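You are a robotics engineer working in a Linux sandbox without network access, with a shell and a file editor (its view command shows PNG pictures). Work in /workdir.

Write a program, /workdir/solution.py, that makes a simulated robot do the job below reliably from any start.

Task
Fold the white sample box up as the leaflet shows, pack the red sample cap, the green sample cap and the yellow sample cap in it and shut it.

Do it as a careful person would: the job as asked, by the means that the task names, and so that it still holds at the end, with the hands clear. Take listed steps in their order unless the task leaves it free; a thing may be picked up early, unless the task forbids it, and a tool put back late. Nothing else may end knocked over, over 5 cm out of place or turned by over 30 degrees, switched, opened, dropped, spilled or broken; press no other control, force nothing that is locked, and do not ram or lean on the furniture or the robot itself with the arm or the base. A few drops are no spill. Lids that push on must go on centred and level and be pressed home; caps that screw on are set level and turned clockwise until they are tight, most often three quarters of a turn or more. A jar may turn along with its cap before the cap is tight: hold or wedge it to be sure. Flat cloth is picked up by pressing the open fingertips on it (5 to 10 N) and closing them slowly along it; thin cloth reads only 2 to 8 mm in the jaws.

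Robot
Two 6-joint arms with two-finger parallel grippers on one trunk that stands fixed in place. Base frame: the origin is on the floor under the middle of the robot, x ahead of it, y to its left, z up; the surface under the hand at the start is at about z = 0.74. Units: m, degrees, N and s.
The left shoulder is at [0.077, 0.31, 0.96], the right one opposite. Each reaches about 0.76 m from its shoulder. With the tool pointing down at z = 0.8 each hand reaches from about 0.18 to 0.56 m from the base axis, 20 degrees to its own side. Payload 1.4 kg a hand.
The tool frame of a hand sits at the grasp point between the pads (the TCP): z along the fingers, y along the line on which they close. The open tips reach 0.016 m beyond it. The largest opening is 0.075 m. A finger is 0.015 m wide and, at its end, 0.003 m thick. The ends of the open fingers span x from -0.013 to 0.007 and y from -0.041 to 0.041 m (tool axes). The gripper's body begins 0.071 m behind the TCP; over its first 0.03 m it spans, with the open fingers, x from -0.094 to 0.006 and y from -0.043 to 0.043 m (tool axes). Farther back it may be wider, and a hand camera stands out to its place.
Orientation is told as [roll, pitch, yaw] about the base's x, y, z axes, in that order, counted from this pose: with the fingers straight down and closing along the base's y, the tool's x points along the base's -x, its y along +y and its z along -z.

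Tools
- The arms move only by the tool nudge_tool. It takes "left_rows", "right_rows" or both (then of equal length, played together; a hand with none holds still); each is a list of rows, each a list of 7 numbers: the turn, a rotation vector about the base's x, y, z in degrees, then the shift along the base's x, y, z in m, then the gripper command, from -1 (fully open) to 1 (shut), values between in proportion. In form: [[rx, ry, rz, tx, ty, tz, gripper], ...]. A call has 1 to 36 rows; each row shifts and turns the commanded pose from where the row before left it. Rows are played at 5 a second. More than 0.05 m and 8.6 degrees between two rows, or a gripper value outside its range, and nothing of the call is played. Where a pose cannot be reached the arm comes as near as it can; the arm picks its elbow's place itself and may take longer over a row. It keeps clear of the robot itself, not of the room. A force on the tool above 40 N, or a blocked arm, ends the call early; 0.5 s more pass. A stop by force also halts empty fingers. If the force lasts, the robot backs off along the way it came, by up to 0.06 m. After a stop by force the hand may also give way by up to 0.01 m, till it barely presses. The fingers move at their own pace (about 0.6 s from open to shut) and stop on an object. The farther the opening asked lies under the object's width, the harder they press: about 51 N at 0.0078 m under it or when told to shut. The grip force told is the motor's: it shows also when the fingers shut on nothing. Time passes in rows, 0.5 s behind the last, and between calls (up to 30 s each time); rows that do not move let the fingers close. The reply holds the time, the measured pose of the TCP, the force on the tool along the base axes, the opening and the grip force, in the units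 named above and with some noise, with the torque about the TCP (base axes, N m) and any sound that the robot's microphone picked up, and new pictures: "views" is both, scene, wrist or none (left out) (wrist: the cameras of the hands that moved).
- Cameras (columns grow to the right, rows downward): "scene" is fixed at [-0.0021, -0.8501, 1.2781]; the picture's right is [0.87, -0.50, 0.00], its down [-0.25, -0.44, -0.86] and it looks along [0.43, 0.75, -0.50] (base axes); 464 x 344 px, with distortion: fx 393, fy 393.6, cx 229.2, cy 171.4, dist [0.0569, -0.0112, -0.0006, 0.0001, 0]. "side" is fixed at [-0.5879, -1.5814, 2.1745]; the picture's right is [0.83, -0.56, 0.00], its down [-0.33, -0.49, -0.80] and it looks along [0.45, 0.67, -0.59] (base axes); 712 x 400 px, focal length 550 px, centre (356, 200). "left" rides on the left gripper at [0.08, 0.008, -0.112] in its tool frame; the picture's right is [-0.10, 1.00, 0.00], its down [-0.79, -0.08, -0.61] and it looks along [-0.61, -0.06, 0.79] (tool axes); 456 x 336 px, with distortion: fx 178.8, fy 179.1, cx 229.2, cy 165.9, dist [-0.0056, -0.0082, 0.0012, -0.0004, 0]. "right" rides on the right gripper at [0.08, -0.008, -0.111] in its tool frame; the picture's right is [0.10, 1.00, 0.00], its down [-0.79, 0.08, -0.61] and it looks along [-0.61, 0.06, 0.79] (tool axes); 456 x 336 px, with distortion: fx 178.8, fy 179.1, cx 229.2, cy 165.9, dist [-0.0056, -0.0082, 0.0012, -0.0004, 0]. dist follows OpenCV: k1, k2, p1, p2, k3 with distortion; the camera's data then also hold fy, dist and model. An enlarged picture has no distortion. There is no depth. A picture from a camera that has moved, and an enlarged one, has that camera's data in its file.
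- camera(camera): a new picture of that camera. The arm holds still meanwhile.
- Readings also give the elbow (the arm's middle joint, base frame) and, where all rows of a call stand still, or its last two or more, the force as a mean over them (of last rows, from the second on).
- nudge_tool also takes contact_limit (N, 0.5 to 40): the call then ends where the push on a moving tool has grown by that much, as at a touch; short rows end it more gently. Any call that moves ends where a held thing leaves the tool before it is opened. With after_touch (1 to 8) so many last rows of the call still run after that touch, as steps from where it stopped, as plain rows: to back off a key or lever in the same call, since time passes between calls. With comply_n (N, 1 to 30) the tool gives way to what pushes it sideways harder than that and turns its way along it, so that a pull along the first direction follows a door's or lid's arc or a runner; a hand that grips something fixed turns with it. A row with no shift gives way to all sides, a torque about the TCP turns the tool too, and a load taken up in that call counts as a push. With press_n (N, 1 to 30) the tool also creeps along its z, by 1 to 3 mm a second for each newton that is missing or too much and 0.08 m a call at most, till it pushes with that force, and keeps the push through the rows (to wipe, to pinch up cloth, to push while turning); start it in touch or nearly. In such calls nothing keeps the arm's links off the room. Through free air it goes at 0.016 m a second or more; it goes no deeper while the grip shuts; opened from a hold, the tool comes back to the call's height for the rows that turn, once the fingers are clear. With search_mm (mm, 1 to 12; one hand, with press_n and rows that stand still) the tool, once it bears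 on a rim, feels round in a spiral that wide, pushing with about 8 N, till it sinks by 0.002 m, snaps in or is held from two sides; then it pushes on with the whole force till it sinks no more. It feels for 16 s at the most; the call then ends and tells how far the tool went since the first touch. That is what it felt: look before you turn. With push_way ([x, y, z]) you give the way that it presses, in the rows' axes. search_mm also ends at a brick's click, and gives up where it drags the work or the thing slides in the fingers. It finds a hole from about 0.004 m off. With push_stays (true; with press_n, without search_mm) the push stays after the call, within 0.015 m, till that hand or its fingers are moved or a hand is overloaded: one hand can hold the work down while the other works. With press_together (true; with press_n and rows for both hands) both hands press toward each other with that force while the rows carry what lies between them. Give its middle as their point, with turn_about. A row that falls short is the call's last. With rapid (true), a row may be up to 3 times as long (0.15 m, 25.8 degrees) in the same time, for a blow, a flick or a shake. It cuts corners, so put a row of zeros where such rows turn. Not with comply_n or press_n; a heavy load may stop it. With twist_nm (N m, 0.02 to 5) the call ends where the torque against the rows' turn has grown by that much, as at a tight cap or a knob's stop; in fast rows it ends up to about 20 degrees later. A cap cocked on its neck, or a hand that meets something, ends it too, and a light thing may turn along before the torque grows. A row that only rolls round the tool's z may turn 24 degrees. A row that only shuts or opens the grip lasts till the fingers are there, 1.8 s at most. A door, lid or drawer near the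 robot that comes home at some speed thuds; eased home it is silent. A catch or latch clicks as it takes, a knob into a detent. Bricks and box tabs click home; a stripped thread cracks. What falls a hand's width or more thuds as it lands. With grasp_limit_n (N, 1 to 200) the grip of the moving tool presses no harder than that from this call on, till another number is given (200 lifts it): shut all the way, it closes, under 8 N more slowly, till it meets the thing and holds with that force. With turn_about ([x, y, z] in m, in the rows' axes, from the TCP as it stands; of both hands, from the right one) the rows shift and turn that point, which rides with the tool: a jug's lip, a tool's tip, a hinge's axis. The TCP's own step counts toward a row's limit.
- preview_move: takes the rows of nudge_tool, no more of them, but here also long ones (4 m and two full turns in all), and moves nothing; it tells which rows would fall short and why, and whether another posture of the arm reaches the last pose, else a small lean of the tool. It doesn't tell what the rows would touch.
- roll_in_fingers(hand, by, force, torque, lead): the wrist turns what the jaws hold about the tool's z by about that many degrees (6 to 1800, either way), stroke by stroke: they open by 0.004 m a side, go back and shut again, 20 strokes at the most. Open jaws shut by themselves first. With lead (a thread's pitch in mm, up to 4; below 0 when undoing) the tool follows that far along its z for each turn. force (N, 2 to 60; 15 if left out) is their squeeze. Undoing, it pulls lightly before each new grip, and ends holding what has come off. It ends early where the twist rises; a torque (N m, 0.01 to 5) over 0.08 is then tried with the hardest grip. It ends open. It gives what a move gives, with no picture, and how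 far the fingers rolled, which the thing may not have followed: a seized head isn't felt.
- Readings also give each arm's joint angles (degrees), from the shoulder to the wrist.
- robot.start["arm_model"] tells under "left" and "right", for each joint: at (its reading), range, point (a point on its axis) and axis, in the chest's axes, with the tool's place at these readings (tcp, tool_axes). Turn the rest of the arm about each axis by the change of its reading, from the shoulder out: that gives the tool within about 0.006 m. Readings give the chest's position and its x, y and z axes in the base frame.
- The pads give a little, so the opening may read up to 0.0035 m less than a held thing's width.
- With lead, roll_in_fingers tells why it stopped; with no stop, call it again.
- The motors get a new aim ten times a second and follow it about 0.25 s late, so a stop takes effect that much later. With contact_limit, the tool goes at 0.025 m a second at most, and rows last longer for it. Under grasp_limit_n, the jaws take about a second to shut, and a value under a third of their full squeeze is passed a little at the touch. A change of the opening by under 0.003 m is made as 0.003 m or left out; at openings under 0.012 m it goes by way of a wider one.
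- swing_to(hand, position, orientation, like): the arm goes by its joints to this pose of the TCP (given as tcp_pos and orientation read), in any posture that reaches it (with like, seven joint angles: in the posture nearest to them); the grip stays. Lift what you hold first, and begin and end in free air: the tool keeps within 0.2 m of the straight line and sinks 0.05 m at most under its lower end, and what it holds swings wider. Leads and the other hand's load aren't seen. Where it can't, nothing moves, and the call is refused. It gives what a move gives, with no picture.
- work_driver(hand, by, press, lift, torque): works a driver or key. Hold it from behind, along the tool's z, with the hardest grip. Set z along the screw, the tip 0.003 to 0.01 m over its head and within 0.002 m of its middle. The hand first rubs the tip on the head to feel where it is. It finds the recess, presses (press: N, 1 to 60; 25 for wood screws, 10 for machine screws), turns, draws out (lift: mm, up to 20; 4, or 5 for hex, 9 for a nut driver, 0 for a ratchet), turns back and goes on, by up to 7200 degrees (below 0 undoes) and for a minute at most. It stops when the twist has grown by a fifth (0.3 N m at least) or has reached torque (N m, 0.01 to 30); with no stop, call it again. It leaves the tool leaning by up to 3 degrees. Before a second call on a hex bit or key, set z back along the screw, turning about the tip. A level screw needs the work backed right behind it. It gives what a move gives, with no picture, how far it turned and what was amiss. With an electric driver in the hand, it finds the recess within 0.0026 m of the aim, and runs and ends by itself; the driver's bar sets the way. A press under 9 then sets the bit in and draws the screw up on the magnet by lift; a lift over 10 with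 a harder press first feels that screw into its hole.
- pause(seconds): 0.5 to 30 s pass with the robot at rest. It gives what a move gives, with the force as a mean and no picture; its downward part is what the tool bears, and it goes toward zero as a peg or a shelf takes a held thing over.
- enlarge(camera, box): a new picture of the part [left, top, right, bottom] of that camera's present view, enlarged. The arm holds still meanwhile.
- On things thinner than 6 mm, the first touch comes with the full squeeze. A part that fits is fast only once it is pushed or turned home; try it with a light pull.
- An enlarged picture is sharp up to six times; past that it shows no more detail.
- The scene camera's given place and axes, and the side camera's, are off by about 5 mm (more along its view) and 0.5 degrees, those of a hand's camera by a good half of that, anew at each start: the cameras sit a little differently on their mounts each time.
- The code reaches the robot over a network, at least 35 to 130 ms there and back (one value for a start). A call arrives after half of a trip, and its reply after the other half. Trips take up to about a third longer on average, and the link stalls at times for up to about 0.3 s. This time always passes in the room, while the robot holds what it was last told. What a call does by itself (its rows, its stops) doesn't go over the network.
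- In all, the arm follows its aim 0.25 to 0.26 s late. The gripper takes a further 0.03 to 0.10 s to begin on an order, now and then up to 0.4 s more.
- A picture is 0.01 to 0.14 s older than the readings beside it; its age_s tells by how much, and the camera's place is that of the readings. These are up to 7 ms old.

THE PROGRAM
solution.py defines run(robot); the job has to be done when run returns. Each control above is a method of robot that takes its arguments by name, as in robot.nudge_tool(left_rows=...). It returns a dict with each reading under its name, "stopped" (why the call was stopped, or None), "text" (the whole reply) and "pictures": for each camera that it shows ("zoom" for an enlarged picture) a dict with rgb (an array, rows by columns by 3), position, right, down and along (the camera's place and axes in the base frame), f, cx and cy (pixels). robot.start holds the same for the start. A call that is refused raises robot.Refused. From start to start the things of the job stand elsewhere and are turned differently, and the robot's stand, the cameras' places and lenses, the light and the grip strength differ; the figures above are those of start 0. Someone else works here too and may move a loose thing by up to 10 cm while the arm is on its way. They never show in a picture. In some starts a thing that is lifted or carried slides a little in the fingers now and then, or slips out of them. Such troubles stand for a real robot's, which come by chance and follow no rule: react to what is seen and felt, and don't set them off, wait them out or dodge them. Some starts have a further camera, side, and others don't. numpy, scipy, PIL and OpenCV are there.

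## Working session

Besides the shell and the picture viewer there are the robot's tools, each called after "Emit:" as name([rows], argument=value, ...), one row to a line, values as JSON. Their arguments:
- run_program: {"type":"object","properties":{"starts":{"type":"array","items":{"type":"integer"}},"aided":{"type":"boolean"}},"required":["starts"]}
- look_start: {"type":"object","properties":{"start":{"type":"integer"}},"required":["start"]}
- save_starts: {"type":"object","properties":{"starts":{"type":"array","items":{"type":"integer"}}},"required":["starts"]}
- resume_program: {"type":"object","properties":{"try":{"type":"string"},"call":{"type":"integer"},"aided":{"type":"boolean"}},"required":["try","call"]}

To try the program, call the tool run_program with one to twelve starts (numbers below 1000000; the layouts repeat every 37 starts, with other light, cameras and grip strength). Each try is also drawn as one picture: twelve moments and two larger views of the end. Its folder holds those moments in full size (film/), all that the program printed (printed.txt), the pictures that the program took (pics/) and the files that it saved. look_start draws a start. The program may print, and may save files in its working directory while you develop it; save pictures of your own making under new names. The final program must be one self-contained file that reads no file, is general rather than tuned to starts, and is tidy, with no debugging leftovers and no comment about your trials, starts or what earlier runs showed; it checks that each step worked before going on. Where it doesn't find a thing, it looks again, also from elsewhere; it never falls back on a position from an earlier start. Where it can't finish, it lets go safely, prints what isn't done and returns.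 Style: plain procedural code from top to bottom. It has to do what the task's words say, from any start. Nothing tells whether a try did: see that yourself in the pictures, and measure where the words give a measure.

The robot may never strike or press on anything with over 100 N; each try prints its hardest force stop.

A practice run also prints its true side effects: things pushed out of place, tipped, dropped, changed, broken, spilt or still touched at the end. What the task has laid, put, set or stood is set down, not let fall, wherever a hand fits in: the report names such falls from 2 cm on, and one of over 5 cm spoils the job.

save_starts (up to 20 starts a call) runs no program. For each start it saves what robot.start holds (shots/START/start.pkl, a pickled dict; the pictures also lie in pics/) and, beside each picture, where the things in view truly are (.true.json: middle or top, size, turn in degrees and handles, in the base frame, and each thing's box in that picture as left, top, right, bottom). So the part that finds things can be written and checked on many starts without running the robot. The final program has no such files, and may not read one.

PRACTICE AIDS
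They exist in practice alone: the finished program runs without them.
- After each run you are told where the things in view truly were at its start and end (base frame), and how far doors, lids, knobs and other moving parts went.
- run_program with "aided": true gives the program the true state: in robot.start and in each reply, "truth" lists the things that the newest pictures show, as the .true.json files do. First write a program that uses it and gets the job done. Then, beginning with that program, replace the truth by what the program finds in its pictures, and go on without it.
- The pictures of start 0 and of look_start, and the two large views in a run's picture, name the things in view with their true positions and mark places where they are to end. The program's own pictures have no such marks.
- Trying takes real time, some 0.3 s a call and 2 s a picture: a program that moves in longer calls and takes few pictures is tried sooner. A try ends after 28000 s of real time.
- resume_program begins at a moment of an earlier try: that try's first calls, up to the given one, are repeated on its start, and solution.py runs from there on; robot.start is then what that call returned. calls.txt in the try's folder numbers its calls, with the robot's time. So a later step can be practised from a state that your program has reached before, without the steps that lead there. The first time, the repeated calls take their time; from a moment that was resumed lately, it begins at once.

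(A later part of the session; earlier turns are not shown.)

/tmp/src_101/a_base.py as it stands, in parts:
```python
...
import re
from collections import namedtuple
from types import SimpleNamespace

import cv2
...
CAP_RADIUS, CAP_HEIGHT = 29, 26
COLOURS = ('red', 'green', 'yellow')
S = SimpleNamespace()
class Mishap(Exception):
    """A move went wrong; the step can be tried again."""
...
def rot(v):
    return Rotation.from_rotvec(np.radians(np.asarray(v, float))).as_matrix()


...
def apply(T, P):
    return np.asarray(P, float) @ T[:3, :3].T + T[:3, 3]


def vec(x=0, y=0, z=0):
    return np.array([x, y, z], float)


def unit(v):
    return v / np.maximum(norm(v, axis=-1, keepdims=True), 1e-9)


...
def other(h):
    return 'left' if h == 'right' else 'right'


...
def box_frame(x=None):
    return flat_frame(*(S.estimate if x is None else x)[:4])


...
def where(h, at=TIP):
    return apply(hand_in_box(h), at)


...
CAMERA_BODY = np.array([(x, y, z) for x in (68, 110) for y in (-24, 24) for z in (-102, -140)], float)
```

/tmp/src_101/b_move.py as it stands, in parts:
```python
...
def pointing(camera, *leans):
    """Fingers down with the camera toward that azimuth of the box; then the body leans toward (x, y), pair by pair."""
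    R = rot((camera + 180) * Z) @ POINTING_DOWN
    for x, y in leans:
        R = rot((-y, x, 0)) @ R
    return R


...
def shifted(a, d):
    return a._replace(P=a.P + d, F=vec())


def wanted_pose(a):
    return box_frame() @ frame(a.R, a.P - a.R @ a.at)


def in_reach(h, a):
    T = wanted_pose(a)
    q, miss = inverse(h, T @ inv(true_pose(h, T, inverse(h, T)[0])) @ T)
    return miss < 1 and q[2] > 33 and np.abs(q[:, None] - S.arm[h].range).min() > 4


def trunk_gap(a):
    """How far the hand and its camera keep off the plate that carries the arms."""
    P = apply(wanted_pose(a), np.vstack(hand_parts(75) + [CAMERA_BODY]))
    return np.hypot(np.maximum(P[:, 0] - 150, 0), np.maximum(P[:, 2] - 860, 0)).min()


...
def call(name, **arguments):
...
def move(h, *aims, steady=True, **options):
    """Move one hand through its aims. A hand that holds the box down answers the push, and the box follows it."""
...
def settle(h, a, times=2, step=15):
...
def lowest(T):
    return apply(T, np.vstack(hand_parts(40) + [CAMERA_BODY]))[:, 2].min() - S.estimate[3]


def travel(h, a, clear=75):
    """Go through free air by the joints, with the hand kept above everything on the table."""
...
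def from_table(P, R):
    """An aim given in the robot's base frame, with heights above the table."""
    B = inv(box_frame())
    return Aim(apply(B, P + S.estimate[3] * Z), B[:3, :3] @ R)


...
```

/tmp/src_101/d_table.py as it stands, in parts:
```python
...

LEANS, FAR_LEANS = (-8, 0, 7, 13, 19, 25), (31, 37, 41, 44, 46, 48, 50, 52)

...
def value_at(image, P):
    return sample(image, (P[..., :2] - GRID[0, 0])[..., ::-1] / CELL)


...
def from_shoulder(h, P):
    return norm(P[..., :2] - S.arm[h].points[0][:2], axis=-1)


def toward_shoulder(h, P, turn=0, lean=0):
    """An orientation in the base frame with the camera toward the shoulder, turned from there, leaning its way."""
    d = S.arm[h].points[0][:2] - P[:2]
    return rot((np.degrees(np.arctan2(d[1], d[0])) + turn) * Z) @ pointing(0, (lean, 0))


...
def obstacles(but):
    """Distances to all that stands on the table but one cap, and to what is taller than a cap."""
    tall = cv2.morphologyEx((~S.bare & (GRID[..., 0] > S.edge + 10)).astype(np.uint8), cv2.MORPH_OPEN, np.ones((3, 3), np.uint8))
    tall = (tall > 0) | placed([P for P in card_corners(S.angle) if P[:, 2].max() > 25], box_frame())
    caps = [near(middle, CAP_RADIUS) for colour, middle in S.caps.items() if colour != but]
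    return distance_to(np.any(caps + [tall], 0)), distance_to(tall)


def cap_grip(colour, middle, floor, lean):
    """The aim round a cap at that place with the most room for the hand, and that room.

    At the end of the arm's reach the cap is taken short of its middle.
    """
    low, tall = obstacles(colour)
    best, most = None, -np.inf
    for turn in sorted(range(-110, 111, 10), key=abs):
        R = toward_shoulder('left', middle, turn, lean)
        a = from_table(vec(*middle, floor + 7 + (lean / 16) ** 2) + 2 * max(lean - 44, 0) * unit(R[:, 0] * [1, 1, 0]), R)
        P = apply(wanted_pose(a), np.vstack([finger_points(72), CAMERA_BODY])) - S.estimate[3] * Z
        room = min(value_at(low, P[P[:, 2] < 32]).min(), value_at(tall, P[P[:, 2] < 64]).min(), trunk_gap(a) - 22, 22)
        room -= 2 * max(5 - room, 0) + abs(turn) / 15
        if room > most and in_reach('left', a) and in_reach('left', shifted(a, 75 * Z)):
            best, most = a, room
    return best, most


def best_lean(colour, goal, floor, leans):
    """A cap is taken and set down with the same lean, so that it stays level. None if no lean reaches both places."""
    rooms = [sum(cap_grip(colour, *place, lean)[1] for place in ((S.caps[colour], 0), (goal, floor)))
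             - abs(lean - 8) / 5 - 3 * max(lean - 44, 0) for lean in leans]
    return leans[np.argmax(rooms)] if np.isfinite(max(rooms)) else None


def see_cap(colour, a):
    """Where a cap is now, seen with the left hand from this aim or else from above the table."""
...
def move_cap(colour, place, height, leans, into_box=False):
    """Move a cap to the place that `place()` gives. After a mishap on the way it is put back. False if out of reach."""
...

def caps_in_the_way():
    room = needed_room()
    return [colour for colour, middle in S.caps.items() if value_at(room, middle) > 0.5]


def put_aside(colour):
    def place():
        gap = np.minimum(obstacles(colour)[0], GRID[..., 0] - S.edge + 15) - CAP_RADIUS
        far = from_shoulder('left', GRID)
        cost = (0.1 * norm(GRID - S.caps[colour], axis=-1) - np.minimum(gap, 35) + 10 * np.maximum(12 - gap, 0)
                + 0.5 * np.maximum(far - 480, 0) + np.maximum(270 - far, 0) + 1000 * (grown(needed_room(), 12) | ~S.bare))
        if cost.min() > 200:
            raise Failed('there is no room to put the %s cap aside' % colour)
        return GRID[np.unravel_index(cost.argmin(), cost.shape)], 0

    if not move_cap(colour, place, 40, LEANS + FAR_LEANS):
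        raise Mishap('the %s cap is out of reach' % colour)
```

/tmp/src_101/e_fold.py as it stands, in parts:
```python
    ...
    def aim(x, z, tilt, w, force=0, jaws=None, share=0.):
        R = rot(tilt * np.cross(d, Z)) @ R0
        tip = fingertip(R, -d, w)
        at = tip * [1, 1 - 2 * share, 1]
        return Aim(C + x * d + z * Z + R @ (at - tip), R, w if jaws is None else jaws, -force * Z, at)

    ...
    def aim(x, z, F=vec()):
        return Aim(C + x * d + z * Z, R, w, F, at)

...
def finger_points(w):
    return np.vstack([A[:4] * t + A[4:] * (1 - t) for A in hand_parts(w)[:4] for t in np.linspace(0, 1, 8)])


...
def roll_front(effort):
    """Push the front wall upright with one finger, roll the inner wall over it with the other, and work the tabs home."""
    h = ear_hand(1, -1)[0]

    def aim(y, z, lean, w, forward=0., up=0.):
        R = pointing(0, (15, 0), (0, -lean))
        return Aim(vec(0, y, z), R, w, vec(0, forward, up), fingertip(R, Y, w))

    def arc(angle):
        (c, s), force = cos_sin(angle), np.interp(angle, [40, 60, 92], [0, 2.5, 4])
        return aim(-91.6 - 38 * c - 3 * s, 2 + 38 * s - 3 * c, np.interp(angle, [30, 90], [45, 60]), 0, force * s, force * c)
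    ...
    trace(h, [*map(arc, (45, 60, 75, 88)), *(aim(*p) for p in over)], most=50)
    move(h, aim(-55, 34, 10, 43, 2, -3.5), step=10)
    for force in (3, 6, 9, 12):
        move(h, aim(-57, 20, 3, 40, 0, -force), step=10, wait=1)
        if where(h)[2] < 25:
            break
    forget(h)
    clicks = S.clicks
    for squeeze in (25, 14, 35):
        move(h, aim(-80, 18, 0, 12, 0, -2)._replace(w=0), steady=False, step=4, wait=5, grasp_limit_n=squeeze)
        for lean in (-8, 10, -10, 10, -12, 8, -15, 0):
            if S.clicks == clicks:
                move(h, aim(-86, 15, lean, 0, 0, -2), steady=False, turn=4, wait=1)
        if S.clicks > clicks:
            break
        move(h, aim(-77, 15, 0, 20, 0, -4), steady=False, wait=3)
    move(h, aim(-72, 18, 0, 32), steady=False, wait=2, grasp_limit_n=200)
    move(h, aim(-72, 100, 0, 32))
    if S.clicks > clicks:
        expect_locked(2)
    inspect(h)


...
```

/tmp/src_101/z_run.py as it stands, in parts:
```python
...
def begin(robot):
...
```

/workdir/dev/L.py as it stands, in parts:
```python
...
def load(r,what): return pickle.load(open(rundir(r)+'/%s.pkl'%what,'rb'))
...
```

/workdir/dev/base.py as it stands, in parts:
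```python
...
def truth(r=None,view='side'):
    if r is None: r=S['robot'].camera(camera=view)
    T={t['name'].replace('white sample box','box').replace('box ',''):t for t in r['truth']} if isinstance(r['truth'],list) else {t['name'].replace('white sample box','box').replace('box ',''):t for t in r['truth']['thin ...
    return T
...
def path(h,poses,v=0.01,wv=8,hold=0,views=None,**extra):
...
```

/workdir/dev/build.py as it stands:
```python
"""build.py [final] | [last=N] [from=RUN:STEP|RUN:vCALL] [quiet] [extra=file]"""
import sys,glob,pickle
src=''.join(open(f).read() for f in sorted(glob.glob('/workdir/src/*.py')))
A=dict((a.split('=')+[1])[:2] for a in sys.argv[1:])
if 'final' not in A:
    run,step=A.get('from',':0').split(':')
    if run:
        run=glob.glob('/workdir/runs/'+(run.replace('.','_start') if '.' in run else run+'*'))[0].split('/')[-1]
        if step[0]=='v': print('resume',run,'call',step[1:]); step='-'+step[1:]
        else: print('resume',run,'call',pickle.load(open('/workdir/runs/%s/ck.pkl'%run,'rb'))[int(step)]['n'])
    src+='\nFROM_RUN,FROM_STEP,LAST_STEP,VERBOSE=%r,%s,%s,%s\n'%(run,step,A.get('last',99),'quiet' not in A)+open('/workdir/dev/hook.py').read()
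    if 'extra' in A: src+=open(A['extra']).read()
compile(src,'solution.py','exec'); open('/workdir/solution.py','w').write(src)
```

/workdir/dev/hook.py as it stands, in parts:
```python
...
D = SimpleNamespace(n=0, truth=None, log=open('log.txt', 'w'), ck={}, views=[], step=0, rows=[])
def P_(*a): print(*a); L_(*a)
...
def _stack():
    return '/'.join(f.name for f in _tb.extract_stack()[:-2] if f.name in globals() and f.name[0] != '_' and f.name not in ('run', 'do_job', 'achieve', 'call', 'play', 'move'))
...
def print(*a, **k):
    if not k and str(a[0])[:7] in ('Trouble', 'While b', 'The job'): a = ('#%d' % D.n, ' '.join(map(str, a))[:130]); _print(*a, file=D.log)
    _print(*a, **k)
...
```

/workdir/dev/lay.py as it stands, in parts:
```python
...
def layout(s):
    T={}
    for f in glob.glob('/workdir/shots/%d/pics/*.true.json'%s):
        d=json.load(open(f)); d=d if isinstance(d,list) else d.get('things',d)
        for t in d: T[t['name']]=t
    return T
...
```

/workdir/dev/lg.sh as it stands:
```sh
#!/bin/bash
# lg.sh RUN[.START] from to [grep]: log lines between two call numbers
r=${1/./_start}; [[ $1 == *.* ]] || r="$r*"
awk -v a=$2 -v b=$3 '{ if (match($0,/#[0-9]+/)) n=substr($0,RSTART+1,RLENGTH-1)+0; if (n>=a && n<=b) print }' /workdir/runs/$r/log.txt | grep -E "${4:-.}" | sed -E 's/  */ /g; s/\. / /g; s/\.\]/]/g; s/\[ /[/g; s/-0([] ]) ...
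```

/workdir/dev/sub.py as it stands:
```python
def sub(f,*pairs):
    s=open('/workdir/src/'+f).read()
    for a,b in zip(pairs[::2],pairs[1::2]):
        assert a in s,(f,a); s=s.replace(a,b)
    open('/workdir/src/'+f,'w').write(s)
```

```bash
cd /workdir; for d in runs/09[0-8]_start*; do python3 - "$d" <<'EOF'
import sys,re
L=open(sys.argv[1]+'/log.txt').read().split('\n')
for i,l in enumerate(L):
    if 'HEARD' in l and 'click' in l and 'roll_front' in l:
        j=i
        while ' r [' not in L[j]: j-=1
        print(sys.argv[1][5:], 'click at move', i-j, re.sub(r' +',' ',L[i+1])[:70]); break
EOF
done
```

```text
090_start0 click at move 12  #306 roll_front l [ -7. -78. 20.] w11 F[-0. -3. 1.]
091_start13 click at move 6  #348 roll_front l [ 5. -89. 7.] w10 F[ 2. -4. -1.]
091_start14 click at move 18  #494 roll_front l [-14. -65. 35.] w10 F[-1. 1. 4.]
091_start16 click at move 6  #419 roll_front l [ 12. -104. -5.] w10 F[-2. -1. 1.]
091_start36 click at move 6  #431 roll_front l [ 3. -89. 15.] w11 F[ 2. -4. 1.]
091_start7 click at move 22  #367 roll_front l [ 6. -88. 10.] w9 F[ 0. -0. -4.]
093_start13 click at move 6  #346 roll_front l [ -0. -86. 14.] w10 F[ 1. -4. 1.]
093_start16 click at move 38  #499 roll_front l [ 13. -95. 13.] w10 F[ 1. -3. 0.]
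093_start7 click at move 13  #401 roll_front l [ 2. -88. 14.] w10 F[ 1. -3. 1.]
093_start8 click at move 6  #336 roll_front l [ 24. -115. -17.] w10 F[-1. -2. -1.]
098_start10 click at move 8  #415 roll_front l [ -2. -89. 25.] w14 F[ 1. -5. 5.]
098_start16 click at move 6  #351 roll_front l [ 7. -93. 10.] w12 F[ 2. -5. 2.]
098_start24 click at move 6  #353 roll_front l [ -2. -88. 21.] w12 F[-1. -3. 2.]
098_start33 click at move 4  #397 roll_front l [ -1. -89. 17.] w12 F[-1. -4. 2.]
098_start4 click at move 6  #360 roll_front l [ -1. -87. 19.] w13 F[ 0. -4. 2.]
```

```bash
cd /workdir; cat dev/g1.py dev/L.py; cat dev/r2.py | head -40; dev/lg.sh 098.16 415 470 | grep -v lag | cut -c1-140 | head -50
```

```text
exec(open('/workdir/dev/L.py').read())
R={r[0]:r for r in load('096.13','rows')}; V=load('096.13','views'); v=[v for v in V if v['n']<=660][-1]; restore(v['S'],v['reading'])
for n in (668,670,672,673):
    s=R[n][7]; print(n,arm_gap(inverse('left',s['left'][0])[0],75,inverse('right',s['right'][0])[0],0))
S.bias={h:np.zeros(6) for h in HANDS}
def aim(angle, along, tilt, forward=0., down=0.,w=75):
    R = pointing(0, (8, 0), (0, min(180 - angle - tilt, 8)))
    return Aim(on_lid(angle, along, -2), R, w, forward * across(angle + 180) - down * Z, fingertip(R, Y, w))
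for F in (4,5.5,7):
  for lean in (8,25,35,45):
    b=Aim(vec(0, 96.5, 44), pointing(0, (0, lean)), F=-F * Y); qr=inverse('right',command('right',b)[0])[0]
    print(F,lean,in_reach('right',b),[arm_gap(inverse('left',command('left',aim(a,95,20,F,1.5))[0])[0],75,qr,0) for a in (157,170)])
b=aim(157,95,20,5.5,1.5); T=inv(box_frame())@command('left',b)[0]; print(apply(T,b.at)-b.P,rotvec(T[:3,:3]@b.R.T))
b=Aim(vec(0, 96.5, 44), pointing(0, (0, 35)), F=-5.5 * Y); T=inv(box_frame())@command('right',b)[0]; print(apply(T,b.at)-b.P,rotvec(T[:3,:3]@b.R.T))
"""offline access to the program and to a run's records"""
import sys,glob,pickle,types,os
os.chdir('/workdir')
exec(''.join(open(f).read() for f in sorted(glob.glob('/workdir/src/*.py'))))
np.set_printoptions(suppress=True,linewidth=220)
def rundir(r): return sorted(glob.glob("/workdir/runs/%s"%(r.replace(".","_start") if "." in r else r+"*")))[0]
def load(r,what): return pickle.load(open(rundir(r)+'/%s.pkl'%what,'rb'))
def restore(blob,reading=None):
    S.__dict__.update(pickle.loads(blob)); S.holding={h:a and Aim(*a) for h,a in S.holding.items()}
    S.__dict__.setdefault('lost', dict.fromkeys(HANDS, False))
    if reading: S.reading=reading
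def _chain(a,b,r,n): return [(*(np.array(a,float)+(np.array(b,float)-a)*t),r) for t in np.linspace(0,1,n)]
_BODY=np.array([(x,y,-75,13) for x in(-84,-58,-32,-6) for y in(-31,0,31)]+_chain((-44,0,-112),(-44,0,-175),29,4)+_chain((0,0,-150),(60,0,-131),9,4)+[(90,0,-121,19)],float)
_FINGER=np.array([(0,1.6,13,3),(0,2,4,4),(-10,2,4,4),(1,3,-9,5),(-22,3,-9,5),(1,6,-24,6),(-18,6,-24,6),(-36,6,-24,6),(-4,13,-50,11),(-30,13,-50,11),(-52,13,-48,11),(-72,13,-56,10),(-88,13,-60,8)],float)
def spheres(h,q,w):
    T,pts,axs=forward(h,q)
    F=_FINGER+[0,w/2,0,0]; H=np.vstack([F,F*[1,-1,1,1],_BODY]); H=np.c_[apply(T,H[:,:3]),H[:,3]]
    out=(pts[4]-pts[5])@axs[4]; o=axs[4]*np.sign(out); c=pts[4]-o*abs(out)
    wrist=[(*(c+o*40),36),(*(c+o*66),36),(*c,30),(*pts[3],36),(*((pts[3]+c+o*70)/2),28)]
    A=np.vstack([H,wrist,_chain(pts[2],pts[3],33,8)[:-1],_chain(pts[1],pts[2],36,8)])
    return A,['finger']*26+['rail']*12+['motor']*4+['cam']*5+['wrist']*5+['fore']*7+['upper']*8
def arm_gap(ql,wl,qr,wr):
    A,na=spheres('left',ql,wl); B,nb=spheres('right',qr,wr)
    G=norm(A[:,None,:3]-B[None,:,:3],axis=2)-A[:,None,3]-B[None,:,3]; i,j=np.unravel_index(G.argmin(),G.shape)
    return '%4.0f %s/%s'%(G.min(),na[i],nb[j])
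exec(open('/workdir/dev/L.py').read()); sys.path.insert(0,'dev'); from lay import layout
import time
for s in map(int,sys.argv[1:]):
    z=pickle.load(open('shots/%d/start.pkl'%s,'rb')); begin(types.SimpleNamespace(start=z)); T=layout(s)
    edge=T['purple paste jar']['centre'][0]*1000-45 if 'purple paste jar' in T else 190
    S.edge,S.right_end=edge-8,-600; S.bare=(GRID[...,0]>edge)&(GRID[...,1]<400); choose_spots(300); S.estimate[:3]=S.packing_spot
    for t in (1,-1): S.angle.update({('side',t):90,('ear',t,1):90,('ear',t,-1):90})
    expect_locked(); S.caps={c:np.array(T[c+' sample cap']['centre'][:2])*1000 for c in COLOURS}; out=[]
    for c,P in zip(COLOURS,PLACES):
        goal=apply(box_frame(),P)[:2]; t0=time.time(); lean=best_lean(c,goal,3,LEANS)
        if lean is None:
            def move_cap(c,place,h,leans):
                g,f=place(); lean=best_lean(c,g,f,leans)
                out.append('[%.0f aside %s lean %s'%(from_shoulder('left',S.caps[c]),g,lean)+(' %.0f %.0f]'%(cap_grip(c,S.caps[c],0,lean)[1],cap_grip(c,g,0,lean)[1]) if lean is not None else '')); S.caps[c]=g; return True
            put_aside(c); lean=best_lean(c,goal,3,LEANS)
        out.append('%s %.0f lean %s'%(c[0],from_shoulder('left',S.caps[c]),lean)+(' room %.0f %.0f'%(cap_grip(c,S.caps[c],0,lean)[1],cap_grip(c,goal,3,lean)[1]) if lean is not None else '')); S.caps[c]=goal
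    print(s,*out,'%.1fs'%(time.time()-t0),sep=' | ')
#415 SEE l move_cap/set_down/glance ok 115/0.87 box 416,-15,180 (402,-27,178) rs=90 ls=90 rfe=90 rbe=94 lfe=90 lbe=85 fw=90 wt=82 iw=97
#415 CAPS red [417 -57][398 -69] green [451 8][433 -6] yellow [758 193][749 170]
16@393 the green cap is packed x1: box 416,-15,180 (402,-27,178) rs=90 ls=90 rfe=90 rbe=94 lfe=90 lbe=85 fw=90 wt=82 iw=97
==== step 17 call 415 the yellow cap is packed
 #416 put_aside/move_cap/take_cap/see_cap/travel l [-327 -212 91] w75 F[-3 1 -1]
#418 CAPS yellow [761 195][749 170]
 #419 put_aside/move_cap/take_cap/settle l [-328 -211 53] w75 F[0 0 0]
 #420 put_aside/move_cap/take_cap/settle l [-331 -211 49] w75 F[1 1 1]
#422 CAPS yellow [763 196][749 170]
 #423 put_aside/move_cap/take_cap l [-331 -211 18] w75 F[0 -1 0]
 #424 put_aside/move_cap/take_cap l [-331 -211 15] w0 F[1 0 0]
#424 Trouble before the yellow cap is packed: the yellow cap is not in the jaws
 #425 recover/back_off l [-328 -212 12] w0 F[0 0 -1]
 #426 recover/back_off l [-328 -212 104] w0 F[-2 0 0]
 #427 recover/back_off r [133 369 203] w75 F[0 0 0]
 #428 recover/back_off r [132 369 203] w75 F[0 -1 0]
 #429 recover/overlook/travel l [145 -345 205] w75 F[0 0 0]
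 #432 recover/overlook/travel r [143 67 207] w75 F[1 1 0]
 #435 recover/overlook/travel r [147 368 207] w75 F[0 0 1]
 #438 recover/overlook/travel l [148 -151 205] w75 F[1 0 -1]
#431 SEE l recover/find_box ok 211/0.92 box 426,-10,181 (402,-27,178) rs=90 ls=90 rfe=90 rbe=94 lfe=90 lbe=85 fw=90 wt=82 iw=97
#434 SEE r recover/find_box ok 367/0.92 box 415,-14,180 (402,-27,178) rs=90 ls=90 rfe=90 rbe=93 lfe=90 lbe=85 fw=90 wt=82 iw=97
#437 SEE r recover/find_box ok 317/0.85 box 414,-14,180 (402,-27,178) rs=90 ls=90 rfe=90 rbe=93 lfe=90 lbe=85 fw=90 wt=82 iw=97
#440 SEE l recover/find_box ok 367/0.91 box 416,-13,180 (402,-27,178) rs=90 ls=90 rfe=90 rbe=93 lfe=90 lbe=85 fw=90 wt=82 iw=97
#440 CAPS red [426 -58][398 -69] green [455 10][433 -6]
#440 Trouble before the yellow cap is packed: the yellow cap is out of reach
 #441 recover/back_off l [150 -148 207] w75 F[-1 0 1]
 #442 recover/back_off l [150 -148 207] w75 F[0 0 0]
 #443 recover/back_off r [145 370 208] w75 F[1 1 0]
 #444 recover/back_off r [145 370 208] w75 F[0 0 0]
 #445 recover/overlook/travel l [148 -343 205] w75 F[-1 0 0]
 #448 recover/overlook/travel r [143 69 206] w75 F[1 0 -1]
 #451 recover/overlook/travel r [147 369 206] w75 F[-1 0 0]
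 #454 recover/overlook/travel l [148 -152 204] w75 F[1 0 0]
#447 SEE l recover/find_box ok 210/0.92 box 424,-11,181 (402,-27,178) rs=90 ls=90 rfe=90 rbe=93 lfe=90 lbe=85 fw=90 wt=82 iw=97
#450 SEE r recover/find_box ok 370/0.92 box 416,-14,180 (402,-27,178) rs=90 ls=90 rfe=90 rbe=93 lfe=90 lbe=84 fw=90 wt=82 iw=97
#453 SEE r recover/find_box ok 317/0.86 box 415,-13,180 (402,-27,178) rs=90 ls=90 rfe=90 rbe=93 lfe=90 lbe=84 fw=90 wt=82 iw=97
#456 SEE l recover/find_box ok 379/0.93 box 416,-13,180 (402,-27,178) rs=90 ls=90 rfe=90 rbe=93 lfe=90 lbe=84 fw=90 wt=82 iw=97
#456 CAPS red [425 -59][398 -69] green [456 8][433 -6]
#456 Trouble before the yellow cap is packed: the yellow cap is out of reach
 #457 recover/back_off l [148 -153 204] w75 F[0 1 1]
 #458 recover/back_off l [148 -153 204] w75 F[0 0 0]
 #459 recover/back_off r [145 371 208] w75 F[0 0 0]
 #460 recover/back_off r [145 371 208] w75 F[0 0 -1]
 #461 recover/overlook/travel l [148 -344 205] w75 F[0 1 -1]
 #464 recover/overlook/travel r [144 70 206] w75 F[-1 1 -1]
 #467 recover/overlook/travel r [146 370 207] w75 F[0 -1 -1]
 #470 recover/overlook/travel l [148 -152 206] w75 F[0 0 1]
#463 SEE l recover/find_box ok 210/0.92 box 423,-12,181 (402,-27,178) rs=90 ls=90 rfe=90 rbe=93 lfe=90 lbe=84 fw=90 wt=82 iw=97
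#466 SEE r recover/find_box ok 371/0.93 box 416,-14,180 (402,-27,178) rs=90 ls=90 rfe=90 rbe=93 lfe=90 lbe=84 fw=90 wt=82 iw=97
```

```bash
cd /workdir; cat > /tmp/e.py <<'EOF'
exec(open('/workdir/dev/sub.py').read())
s=open('/workdir/src/e_fold.py').read()
i=s.index("    for squeeze in (25, 14, 35):"); j=s.index("    move(h, aim(-72, 100, 0, 32))")
sub('e_fold.py', s[i:j], '''    move(h, aim(-80, 18, 0, 12, 0, -2)._replace(w=0), steady=False, step=4, wait=5, grasp_limit_n=25)
    for z, squeeze in ((38, 25), (32, 40), (38, 14)):
        if S.clicks == clicks:
            move(h, aim(-77, z, 10, 22), steady=False, wait=2)
            move(h, aim(-88, z, 10, 0, 1), steady=False, step=4, wait=5, grasp_limit_n=squeeze)
        for lean in (-10, -20, 10, -10, -18, -24, 0):
            if S.clicks == clicks:
                move(h, aim(-88 + 0.1 * lean, z, lean, 0, 0, -2), steady=False, turn=4, wait=1)
    move(h, aim(-72, 35, 0, 32), steady=False, wait=2, grasp_limit_n=200)
''',
'''    """Push the front wall upright with one finger, roll the inner wall over it with the other, and work the tabs home."""
''','''    """Push the front wall upright with one finger and roll the inner wall over it with the other.

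    Tilting the grip on both walls shears the inner one down till its tabs click home.
    """
''')
EOF
python3 /tmp/e.py; cat dev/pv.py | head -20; python3 dev/pv.py 098.16 418 422; cat > dev/r6.py <<'EOF'
exec(open('/workdir/dev/L.py').read()); sys.path.insert(0,'dev'); from lay import layout
out=[]
for s in range(37):
    z=pickle.load(open('shots/%d/start.pkl'%s,'rb')); begin(types.SimpleNamespace(start=z)); T=layout(s)
    d=[from_shoulder('left',np.array(T[c+' sample cap']['centre'])*1000) for c in COLOURS if c+' sample cap' in T]
    out.append((round(max(d)),s))
print(sorted(out)[::-1]); print(S.arm['left'].range, S.arm['left'].points[0])
for cam in (0,45,90,-90,180):
  row=[]
  for lean in (30,40,44,50,55,60,65,70):
    best=0
    for r in range(560,800,5):
        P=S.arm['left'].points[0]*[1,1,0]+r*unit(vec(672,-140))+26*Z
        az=np.degrees(np.arctan2(140,-672)); a=from_table(P,rot(az*Z)@pointing(cam,(lean,0)))
        if in_reach('left',a): best=r; low=lowest(wanted_pose(a))
    row.append('%d:%d(%.0f)'%(lean,best,low))
  print(cam,*row)
EOF
python3 dev/r6.py
```

```text
"""pv.py RUN.START n... : plain views"""
exec(open('/workdir/dev/L.py').read())
V={v['n']:v for v in load(sys.argv[1],'views')}
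I=[cv2.imdecode(V[int(n)]['picture']['png'],1)[...,::-1] for n in sys.argv[2:]]
while len(I)%3 and len(I)>3: I.append(I[0]*0)
cv2.imwrite('pics/m.png',np.vstack([np.hstack(I[i:i+3]) for i in range(0,len(I),3)]))
[(701, 16), (687, 4), (673, 8), (650, 33), (649, 24), (625, 25), (610, 7), (608, 19), (607, 27), (606, 31), (597, 1), (594, 18), (588, 23), (588, 12), (585, 9), (574, 36), (574, 30), (567, 26), (562, 14), (562, 6), (561, 20), (555, 11), (545, 17), (542, 0), (528, 32), (504, 5), (493, 22), (486, 34), (479, 21), (479, 15), (477, 28), (462, 2), (439, 13), (422, 29), (412, 35), (399, 3), (362, 10)]
[[-148.  173.]
 [ -88.  118.]
 [   2.  175.]
 [ -88.   88.]
 [   2.  178.]
 [-118.  118.]] [ 60.01999519 299.875976   919.2       ]
0 30:615(22) 40:655(22) 44:670(21) 50:695(18) 55:710(4) 60:725(-10) 65:740(-24) 70:750(-37)
45 30:625(15) 40:665(12) 44:680(11) 50:700(10) 55:715(9) 60:730(3) 65:740(-10) 70:750(-23)
90 30:650(14) 40:690(11) 44:705(10) 50:720(8) 55:735(7) 60:745(6) 65:750(5) 70:755(4)
-90 30:650(14) 40:690(11) 44:705(10) 50:720(8) 55:735(7) 60:745(6) 65:750(5) 70:755(4)
180 30:0(4) 40:0(4) 44:0(4) 50:0(4) 55:0(4) 60:0(4) 65:0(4) 70:0(4)
```

View /workdir/pics/m.png

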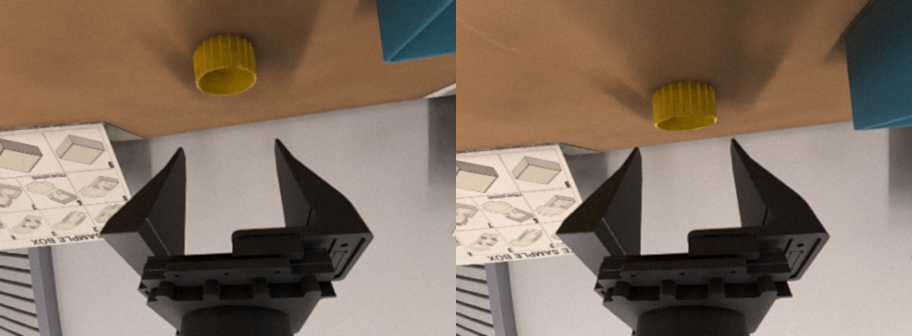

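```bash
cd /workdir; cat > /tmp/e.py <<'EOF'
exec(open('/workdir/dev/sub.py').read())
s=open('/workdir/src/d_table.py').read()
i=s.index("def cap_grip("); j=s.index("def best_lean(")
sub('d_table.py', s[i:j], '''def room_for(a, low, tall):
    """How far the hand keeps off the things on the table and off the robot's trunk."""
    P = apply(wanted_pose(a), np.vstack([finger_points(a.w), CAMERA_BODY])) - S.estimate[3] * Z
    return min(*value_at(low, P[P[:, 2] < 32]), *value_at(tall, P[P[:, 2] < 64]), trunk_gap(a) - 22, 22)


def cap_grip(colour, middle, floor, lean):
    """The aim round a cap at that place with the most room for the hand, and that room."""
    around = obstacles(colour)
    best, most = None, -np.inf
    for turn in sorted(range(-110, 111, 10), key=abs):
        a = from_table(vec(*middle, floor + 7 + (lean / 16) ** 2), toward_shoulder('left', middle, turn, lean))
        room = room_for(a._replace(w=72), *around)
        room -= 2 * max(5 - room, 0) + abs(turn) / 15
        if room > most and in_reach('left', a) and in_reach('left', shifted(a, 75 * Z)):
            best, most = a, room
    return best, most


''',
'''             - abs(lean - 8) / 5 - 3 * max(lean - 44, 0) for lean in leans]''','''             - abs(lean - 8) / 5 for lean in leans]''',
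'(31, 37, 41, 44, 46, 48, 50, 52)','(31, 37, 41, 44)',
'''def toward_shoulder(h, P, turn=0, lean=0):
    """An orientation in the base frame with the camera toward the shoulder, turned from there, leaning its way."""''',
'''def toward_shoulder(h, P, turn=0, lean=0, camera=0):
    """An orientation in the base frame that leans toward the shoulder, or is turned from there; the camera counts from that way."""''',
'''+ turn) * Z) @ pointing(0, (lean, 0))''','''+ turn) * Z) @ pointing(camera, (lean, 0))''',
'''def caps_in_the_way():''','''def plan_pull(colour):
    """The aim inside a cap, and the way toward the shoulder, that leave the most room for the hand and the cap."""
    middle, around = vec(*S.caps[colour]), obstacles(colour)
    best, most = None, -np.inf
    for lean, camera in product((44, 49, 54, 59, 64), (90, -90)):
        a = from_table(middle + (lean - 20) / 4 * Z, toward_shoulder('left', middle, 0, lean, camera))
        for turn in range(-45, 46, 15) if in_reach('left', a) else ():
            way = 85 * rot(turn * Z) @ unit((S.arm['left'].points[0] - middle) * [1, 1, 0])
            d = box_frame()[:3, :3].T @ way
            room = min(value_at(around[0], np.linspace(middle + way / 4, middle + way, 6)).min() - CAP_RADIUS,
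                       *(room_for(shifted(a, t * d), *around) for t in (0, 0.5, 1))) - abs(turn) / 10 - lean / 4
            if room > most:
                best, most = (a, d), room
    if best is None:
        raise Mishap('the %s cap is out of reach' % colour)
    return best


def pull_in(colour):
    """Put the shut fingertips into a cap that lies too far off for a grip, and draw it nearer."""
    planned, (a, way) = S.caps[colour], plan_pull(colour)
    if norm(see_cap(colour, shifted(a, 65 * Z + way / 3)._replace(w=75)) - planned) > 20:
        return
    a, way = plan_pull(colour)
    travel('left', shifted(a, 60 * Z))
    settle('left', shifted(a, 34 * Z))
    move('left', a._replace(F=-2 * Z), step=6, wait=1)
    a = shifted(a, way)
    move('left', a._replace(F=unit(way) - 2 * Z), step=6, wait=1)
    move('left', shifted(a, 12 * Z), shifted(a, 40 * Z), step=6)
    S.caps[colour] = apply(box_frame(), a.P)[:2]
    see_cap(colour, shifted(a, 80 * Z + way / 3)._replace(w=75))


def caps_in_the_way():''',
'''        raise Mishap('the %s cap is out of reach' % colour)
''' if False else '''    if not move_cap(colour, place, 40, LEANS + FAR_LEANS):
        raise Mishap('the %s cap is out of reach' % colour)''','''    if not move_cap(colour, place, 40, LEANS + FAR_LEANS):
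        pull_in(colour)''')
sub('a_base.py','from collections import namedtuple\n','from collections import namedtuple\nfrom itertools import product\n')
EOF
python3 /tmp/e.py; cat > dev/x1.py <<'EOF'
_play0 = play
def play(*a, **k):
    _play0(*a, **k)
    if _stack().endswith(('pull_in',)):
        call('camera', camera='left'); T=D.truth.get('yellow sample cap')
        P_(D.n, apply(box_frame(), where('left')).round(0), S.reading['left_contact_force'], T and {k: T[k] for k in T if k not in ('name','box','size')})
EOF
python3 dev/build.py from=098.16:17 last=17 extra=dev/x1.py
```

```text
resume 098_start16 call 415
```

Emit:
resume_program(try="098_start16", call=415, aided=true)

```text
start 16: the program ran to its end; ended at 867 s after 112 calls; force stops 1, the hardest at 40 N; side effects: none; picture: runs/105_start16/film.png
truly, at the start (base frame, m): white sample box middle [0.478, -0.183, 0.741], turned 148.0 degrees; red sample cap middle [0.429, 0.175, 0.753], turned 64.0 degrees; white sample box inside top [0.477, -0.184, 0.743], turned 148.0 degrees; green sample cap middle [0.59, 0.108, 0.753], turned 26.0 degrees; yellow sample cap middle [0.749, 0.17, 0.753], turned -100.0 degrees; white paste jar middle [0.385, 0.465, 0.759], turned -90.0 degrees; white sample box right side middle [0.383, -0.123, 0.741], turned to 0.0 degrees (shut 90.0, open 0.0); white sample box right back ear middle [0.321, -0.222, 0.741], turned to 0.0 degrees (shut 90.0, open 0.0); white sample box right front ear middle [0.446, -0.024, 0.741], turned to -0.0 degrees (shut 90.0, open 0.0); white sample box back wall middle [0.415, -0.282, 0.741], turned to -0.0 degrees (shut 90.0, open 0.0); purple paste jar middle [0.385, 0.295, 0.759], turned -90.0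 degrees; white sample box right lid wing middle [0.268, -0.325, 0.741], turned to 0.0 degrees (shut 90.0, open 0.0); white sample box front wall middle [0.541, -0.084, 0.741], turned to -0.0 degrees (shut 90.0, open 0.0); white sample box lid middle [0.356, -0.377, 0.741], turned to -0.0 degrees (shut 90.0, open 0.0); white sample box wall top middle [0.556, -0.059, 0.741], turned to -0.0 degrees (shut 90.0, open 0.0); teal box middle [0.57, 0.38, 0.767], turned -90.0 degrees
truly, at the end (base frame, m): white sample box middle [0.402, -0.027, 0.741], turned 178.0 degrees; red sample cap middle [0.398, -0.069, 0.756], turned -14.0 degrees; white sample box inside top [0.402, -0.029, 0.743], turned 178.0 degrees; green sample cap middle [0.433, -0.006, 0.756], turned 67.0 degrees; yellow sample cap middle [0.748, 0.237, 0.753], turned 36.0 degrees; white sample box right front ear middle [0.348, 0.064, 0.766], turned to 89.6 degrees (shut 90.0, open 0.0); white sample box wall top middle [0.405, 0.062, 0.793], turned to 82.1 degrees (shut 90.0, open 0.0); white sample box front wall middle [0.405, 0.065, 0.767], turned to 89.5 degrees (shut 90.0, open 0.0); white sample box inner wall middle [0.405, 0.058, 0.768], turned to 97.0 degrees (shut 90.0, open 0.0); white sample box right side middle [0.316, -0.024, 0.767], turned to 91.3 degrees (shut 90.0, open 0.0); white sample box right lid wing middle [0.291, -0.256, 0.742], turned to -0.0 degrees (shut 90.0, open 0.0); white sample box lid flap middle [0.389, -0.363, 0.742], turned to 0.0 degrees (shut 90.0, open 0.0); white sample box left front ear middle [0.462, 0.059, 0.766], turned to 89.6 degrees (shut 90.0, open 0.0); purple paste jar middle [0.385, 0.295, 0.759], turned -90.0 degrees; white sample box lid middle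 [0.393, -0.256, 0.742], turned to -0.0 degrees (shut 90.0, open 0.0); white sample box right back ear middle [0.341, -0.112, 0.766], turned to 92.2 degrees (shut 90.0, open 0.0)
truly, parts that move: white sample box right side turns from 90 (shut) to 0 (open) degrees: 0 at the start, -1.5 to 160.9 on the way, 91.3 at the end; white sample box right back ear turns from 90 (shut) to 0 (open) degrees: 0 at the start, -78.1 to 172 on the way, 92.2 at the end; white sample box right front ear turns from 90 (shut) to 0 (open) degrees: -0 at the start, -78.1 to 172 on the way, 89.6 at the end; white sample box back wall turns from 90 (shut) to 0 (open) degrees: -0 at the start, -2 to 2 on the way, 0 at the end; white sample box right lid wing turns from 90 (shut) to 0 (open) degrees: 0 at the start, 0 to 0 on the way, -0 at the end; white sample box front wall turns from 90 (shut) to 0 (open) degrees: -0 at the start, -0.1 to 90.7 on the way, 89.5 at the end; white sample box lid turns from 90 (shut) to 0 (open) degrees: -0 at the start, -0.1 to -0 on the way, -0 at the end; white sample box wall top turns from 90 (shut) to 0 (open) degrees: -0 at the start, -0.1 to 97 on the way, 82.1 at the end
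423 [763. 197. 761.] [-4.2, 0.6, 4.5] {'centre': [0.757, 0.168, 0.753], 'yaw': -100.0, 'tilt': 0, 'foot_top_z': [0.74, 0.766]}
#424 Trouble before the yellow cap is packed: stopped in row 5 (left hand): the force on the tool passed its limit at 40 N (the reading
450 [771. 196. 761.] [-1.1, -0.4, 4.0] {'centre': [0.764, 0.166, 0.753], 'yaw': -103.0, 'tilt': 0, 'foot_top_z': [0.74, 0.766]}
452 [681. 209. 744.] [1.0, -0.3, 1.9] {'centre': [0.709, 0.244, 0.769], 'yaw': 93.0, 'tilt': 90, 'foot_top_z': [0.728, 0.809]}
454 [682. 210. 784.] [1.4, 0.6, -1.8] {'centre': [0.709, 0.244, 0.769], 'yaw': 93.0, 'tilt': 90, 'foot_top_z': [0.728, 0.809]}
#464 Trouble before the yellow cap is packed: stopped in row 13 (left hand): the arm was blocked (hand on something outside); the comma
492 [757. 274. 760.] [1.3, -0.1, 3.5] {'centre': [0.755, 0.244, 0.753], 'yaw': 42.0, 'tilt': 0, 'foot_top_z': [0.74, 0.766]}
494 [676. 238. 743.] [2.6, -0.1, 0.7] {'centre': [0.709, 0.237, 0.769], 'yaw': 101.0, 'tilt': 90, 'foot_top_z': [0.728, 0.809]}
496 [676. 236. 785.] [1.5, -0.6, -1.0] {'centre': [0.709, 0.237, 0.769], 'yaw': 101.0, 'tilt': 90, 'foot_top_z': [0.728, 0.809]}
#506 Trouble before the yellow cap is packed: stopped in row 13 (left hand): the arm was blocked (hand on something outside); the comma
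17@415 the yellow cap is packed x6: box 416,-14,180 (402,-27,178) rs=90 ls=90 rfe=90 rbe=93 lfe=90 lbe=84 fw=90 wt=82 iw=97
#523 The job is not finished: could not see to it that the yellow cap is packed
calls 527 clock 866.5
```

```bash
cd /workdir; W=260 dev/lg.sh 105.16 415 466 | grep -v -E 'recover|SEE' | head -40; python3 - <<'EOF'
import pickle
R={r[0]:r for r in pickle.load(open('/workdir/runs/105_start16/rows.pkl','rb'))}
for n in (422,424,451,464):
    r=R[n][4]; print(n,r.get('stopped'),r['left_joint angles'],r['left_tcp_pos'],r['left_orientation'],r['left_contact_force'])
EOF
ls runs/105_start16/pics | head -20
```

```text
 #416 put_aside/pull_in/see_cap/travel l [-314 -212 77] w75 F[1 -1 1]
#418 CAPS yellow [759 198][749 170]
 #419 put_aside/pull_in/travel l [-341 -211 68] w0 F[0 1 0]
 #420 put_aside/pull_in/settle l [-341 -212 43] w0 F[0 0 0]
 lag l [-3.1 -0.1 -1.6] aim [-344 -212 41]
 #421 put_aside/pull_in/settle l [-344 -212 41] w0 F[0 -1 0]
 lag l [0.2 -0.1 0.1] aim [-344 -212 41]
 #422 pack/put_aside/pull_in l [-348 -210 16] w0 F[4 -1 4]
423 [763 197 761] [-4.2, 0.6, 4.5] {'centre': [0.757, 0.168, 0.753], 'yaw': -100.0, 'tilt': 0, 'foot_top_z': [0.74, 0.766]}
#424 STOP pack/put_aside/pull_in stopped in row 5 (left hand): the force on the tool passed its limit at 40 N (the readings
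 #424 pack/put_aside/pull_in l [-331 -210 10] w0 F[3 -1 0]
#424 Trouble before the yellow cap is packed: stopped in row 5 (left hand): the force on the tool passed its limit at 40 N (the reading
 #430 SWING overlook/travel/take_stock l [0 0 -1]
#441 CAPS red [426 -58][398 -69] green [456 9][433 -6]
 #442 put_aside/pull_in/see_cap/travel l [-314 -213 74] w75 F[1 -1 0]
#444 CAPS yellow [766 197][757 168]
 #445 put_aside/pull_in/travel l [-355 -207 79] w0 F[-1 0 0]
 #446 SWING put_aside/pull_in/travel/take_stock l [1 -1 3]
 #447 put_aside/pull_in/settle l [-350 -208 45] w0 F[-2 1 -1]
 lag l [-0.8 -1.2 -3.5] aim [-350 -209 41]
 #448 put_aside/pull_in/settle l [-350 -210 40] w0 F[-1 0 0]
 lag l [0.1 0.7 1.2] aim [-350 -209 41]
 #449 pack/put_aside/pull_in l [-355 -208 16] w0 F[1 0 4]
450 [771 196 761] [-1.1, -0.4, 4.0] {'centre': [0.764, 0.166, 0.753], 'yaw': -103.0, 'tilt': 0, 'foot_top_z': [0.74, 0.766]}
 #451 pack/put_aside/pull_in l [-265 -221 -1] w0 F[-1 0 2]
452 [681 209 744] [1.0, -0.3, 1.9] {'centre': [0.709, 0.244, 0.769], 'yaw': 93.0, 'tilt': 90, 'foot_top_z': [0.728, 0.809]}
 #453 pack/put_aside/pull_in l [-266 -223 40] w0 F[-1 -1 -2]
454 [682 210 784] [1.4, 0.6, -1.8] {'centre': [0.709, 0.244, 0.769], 'yaw': 93.0, 'tilt': 90, 'foot_top_z': [0.728, 0.809]}
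 #455 put_aside/pull_in/see_cap/travel l [-239 -226 90] w75 F[-1 0 -1]
#457 CAPS yellow [728 264][709 244]
 #458 put_aside/pull_in/see_cap/travel l [-290 -256 73] w75 F[3 -1 1]
#460 CAPS yellow [725 263][709 244]
 #461 put_aside/pull_in/travel l [-308 -276 67] w0 F[-2 0 0]
 #462 put_aside/pull_in/settle l [-315 -274 57] w0 F[0 -1 1]
 lag l [5.6 -1.2 -16.9] aim [-309 -276 40]
 #463 put_aside/pull_in/settle l [-319 -274 56] w0 F[0 1 3]
 lag l [10.2 -1.5 -15.7] aim [-309 -276 40]
#464 STOP pack/put_aside/pull_in stopped in row 13 (left hand): the arm was blocked (hand on something outside); the comman
 #464 pack/put_aside/pull_in l [-343 -266 55] w0 F[-2 1 0]
#464 Trouble before the yellow cap is packed: stopped in row 13 (left hand): the arm was blocked (hand on something outside); the comma
422 None [14.7, 81.6, 0.0, 40.2, 10.5, 93.2, -89.8] [0.7473, 0.1745, 0.7603] [47.7, 2.0, -102.2] [-4.2, 0.6, 4.5]
424 stopped in row 5 (left hand): the force on the tool passed its limit at 40 N (the readings are from after the stop); the commanded pose is now the measured one [15.1, 76.2, 0.0, 53.1, 2.9, 93.3, -89.9] [0.7303, 0.1748, 0.7542] [47.8, 2.2, -102.6] [-2.6, 0.6, -0.5]
451 None [15.4, 63.5, 0.0, 83.0, -12.9, 93.3, -89.4] [0.6654, 0.1886, 0.7427] [46.5, 1.8, -102.6] [1.0, -0.3, 1.9]
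464 stopped in row 13 (left hand): the arm was blocked (hand on something outside); the commanded pose is now the measured one [10.3, 70.8, 0.0, 56.3, 1.6, 93.1, -91.0] [0.7447, 0.2289, 0.7979] [51.2, 2.7, -98.5] [1.7, -1.2, 0.1]
464_left.json
464_left.png
468_left.json
468_left.png
473_left.json
473_left.png
482_left.json
482_left.png
485_right.json
485_right.png
488_right.json
488_right.png
491_left.json
491_left.png
495_left.json
495_left.png
501_left.json
501_left.png
503_left.json
503_left.png
```

View /workdir/runs/105_start16/film.png

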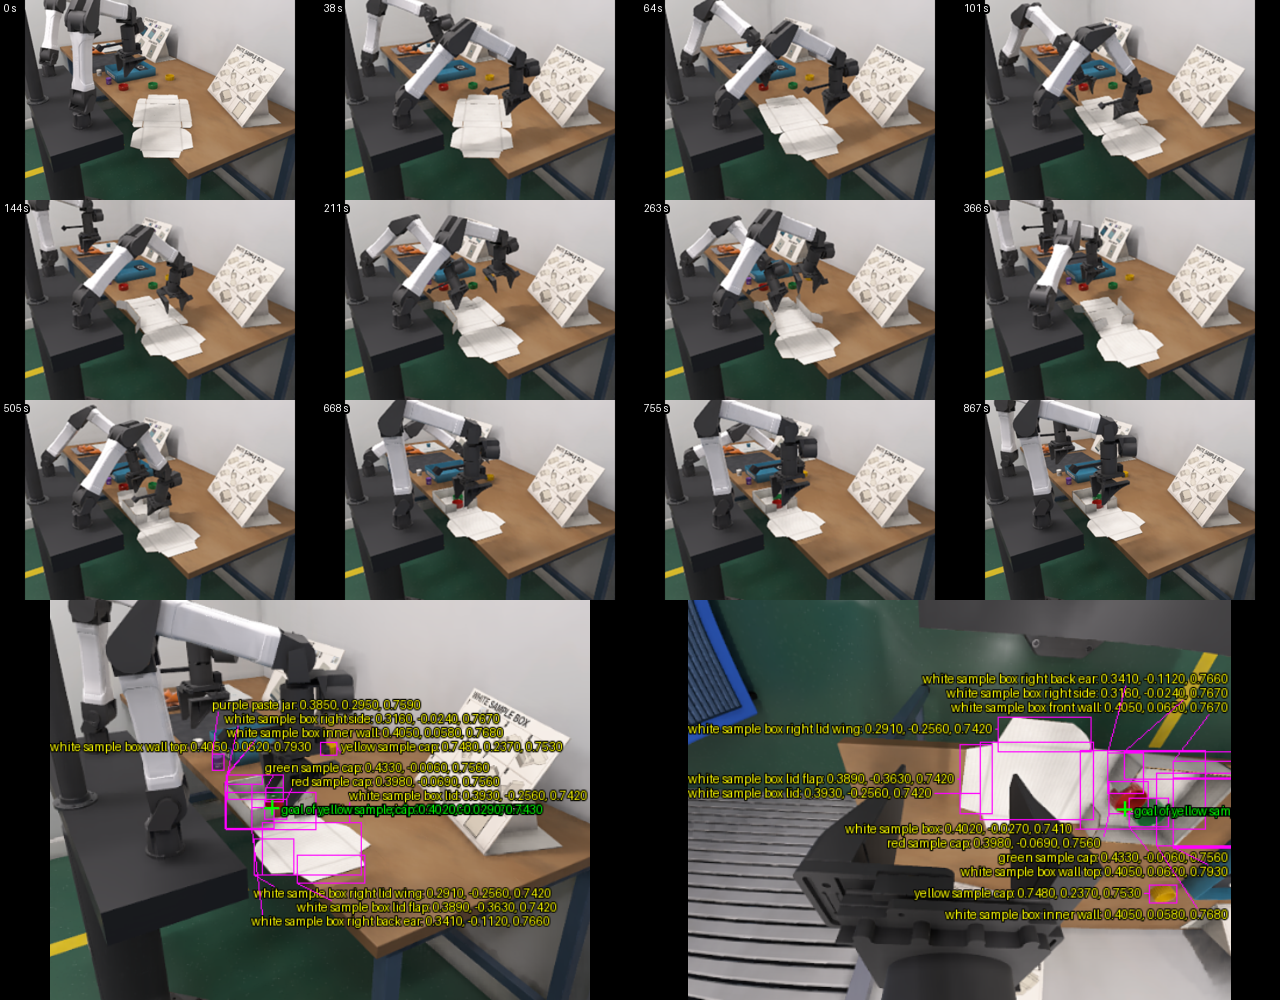

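```bash
cd /workdir; cat > /tmp/e.py <<'EOF'
exec(open('/workdir/dev/sub.py').read())
s=open('/workdir/src/d_table.py').read()
i=s.index("def plan_pull("); j=s.index("def caps_in_the_way(")
sub('d_table.py', s[i:j], '''def plan_pull(colour):
    """The aim astride a cap's near wall, and the way toward the shoulder, that leave the most room for hand and cap."""
    middle, around = vec(*S.caps[colour]), obstacles(colour)
    inward = unit((S.arm['left'].points[0] - middle) * [1, 1, 0])
    best, most = None, -np.inf
    for lean, camera in product(range(28, 53, 4), (90, -90)):
        a = from_table(middle + (CAP_RADIUS - 3) * inward + 15 * Z, toward_shoulder('left', middle, 0, lean, camera))
        for turn in range(-30, 31, 15) if in_reach('left', a) else ():
            way = 85 * rot(turn * Z) @ inward
            d = box_frame()[:3, :3].T @ way
            room = min(value_at(around[0], np.linspace(middle + way / 4, middle + way, 6)).min() - CAP_RADIUS,
                       *(room_for(shifted(a._replace(w=32), t * d), *around) for t in (0, 0.5, 1)))
            if room - abs(turn) / 5 - lean > most:
                best, most = (a._replace(w=32), d), room - abs(turn) / 5 - lean
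    if best is None:
        raise Mishap('the %s cap is out of reach' % colour)
    return best


def pull_in(colour):
    """Draw a cap that lies too far off for a grip nearer, with its near wall loosely between the fingertips."""
    planned, (a, way) = S.caps[colour], plan_pull(colour)
    if norm(see_cap(colour, shifted(a, 50 * Z)._replace(w=75)) - planned) > 20:
        return
    a, way = plan_pull(colour)
    travel('left', shifted(a, 50 * Z), clear=30)
    settle('left', shifted(a, 28 * Z))
    move('left', a, step=6, wait=1)
    a = shifted(a, -Z)._replace(w=14)
    move('left', a, wait=3)
    a = shifted(a, way)
    move('left', a, step=6, wait=1)
    S.caps[colour] = S.caps[colour] + (box_frame()[:3, :3] @ way)[:2]
    a = a._replace(w=32)
    move('left', a, wait=2)
    move('left', shifted(a, 45 * Z), step=8)
    see_cap(colour, shifted(a, 75 * Z)._replace(w=75))


''')
EOF
python3 /tmp/e.py; python3 dev/build.py from=098.16:17 last=17 extra=dev/x1.py
```

```text
resume 098_start16 call 415
```

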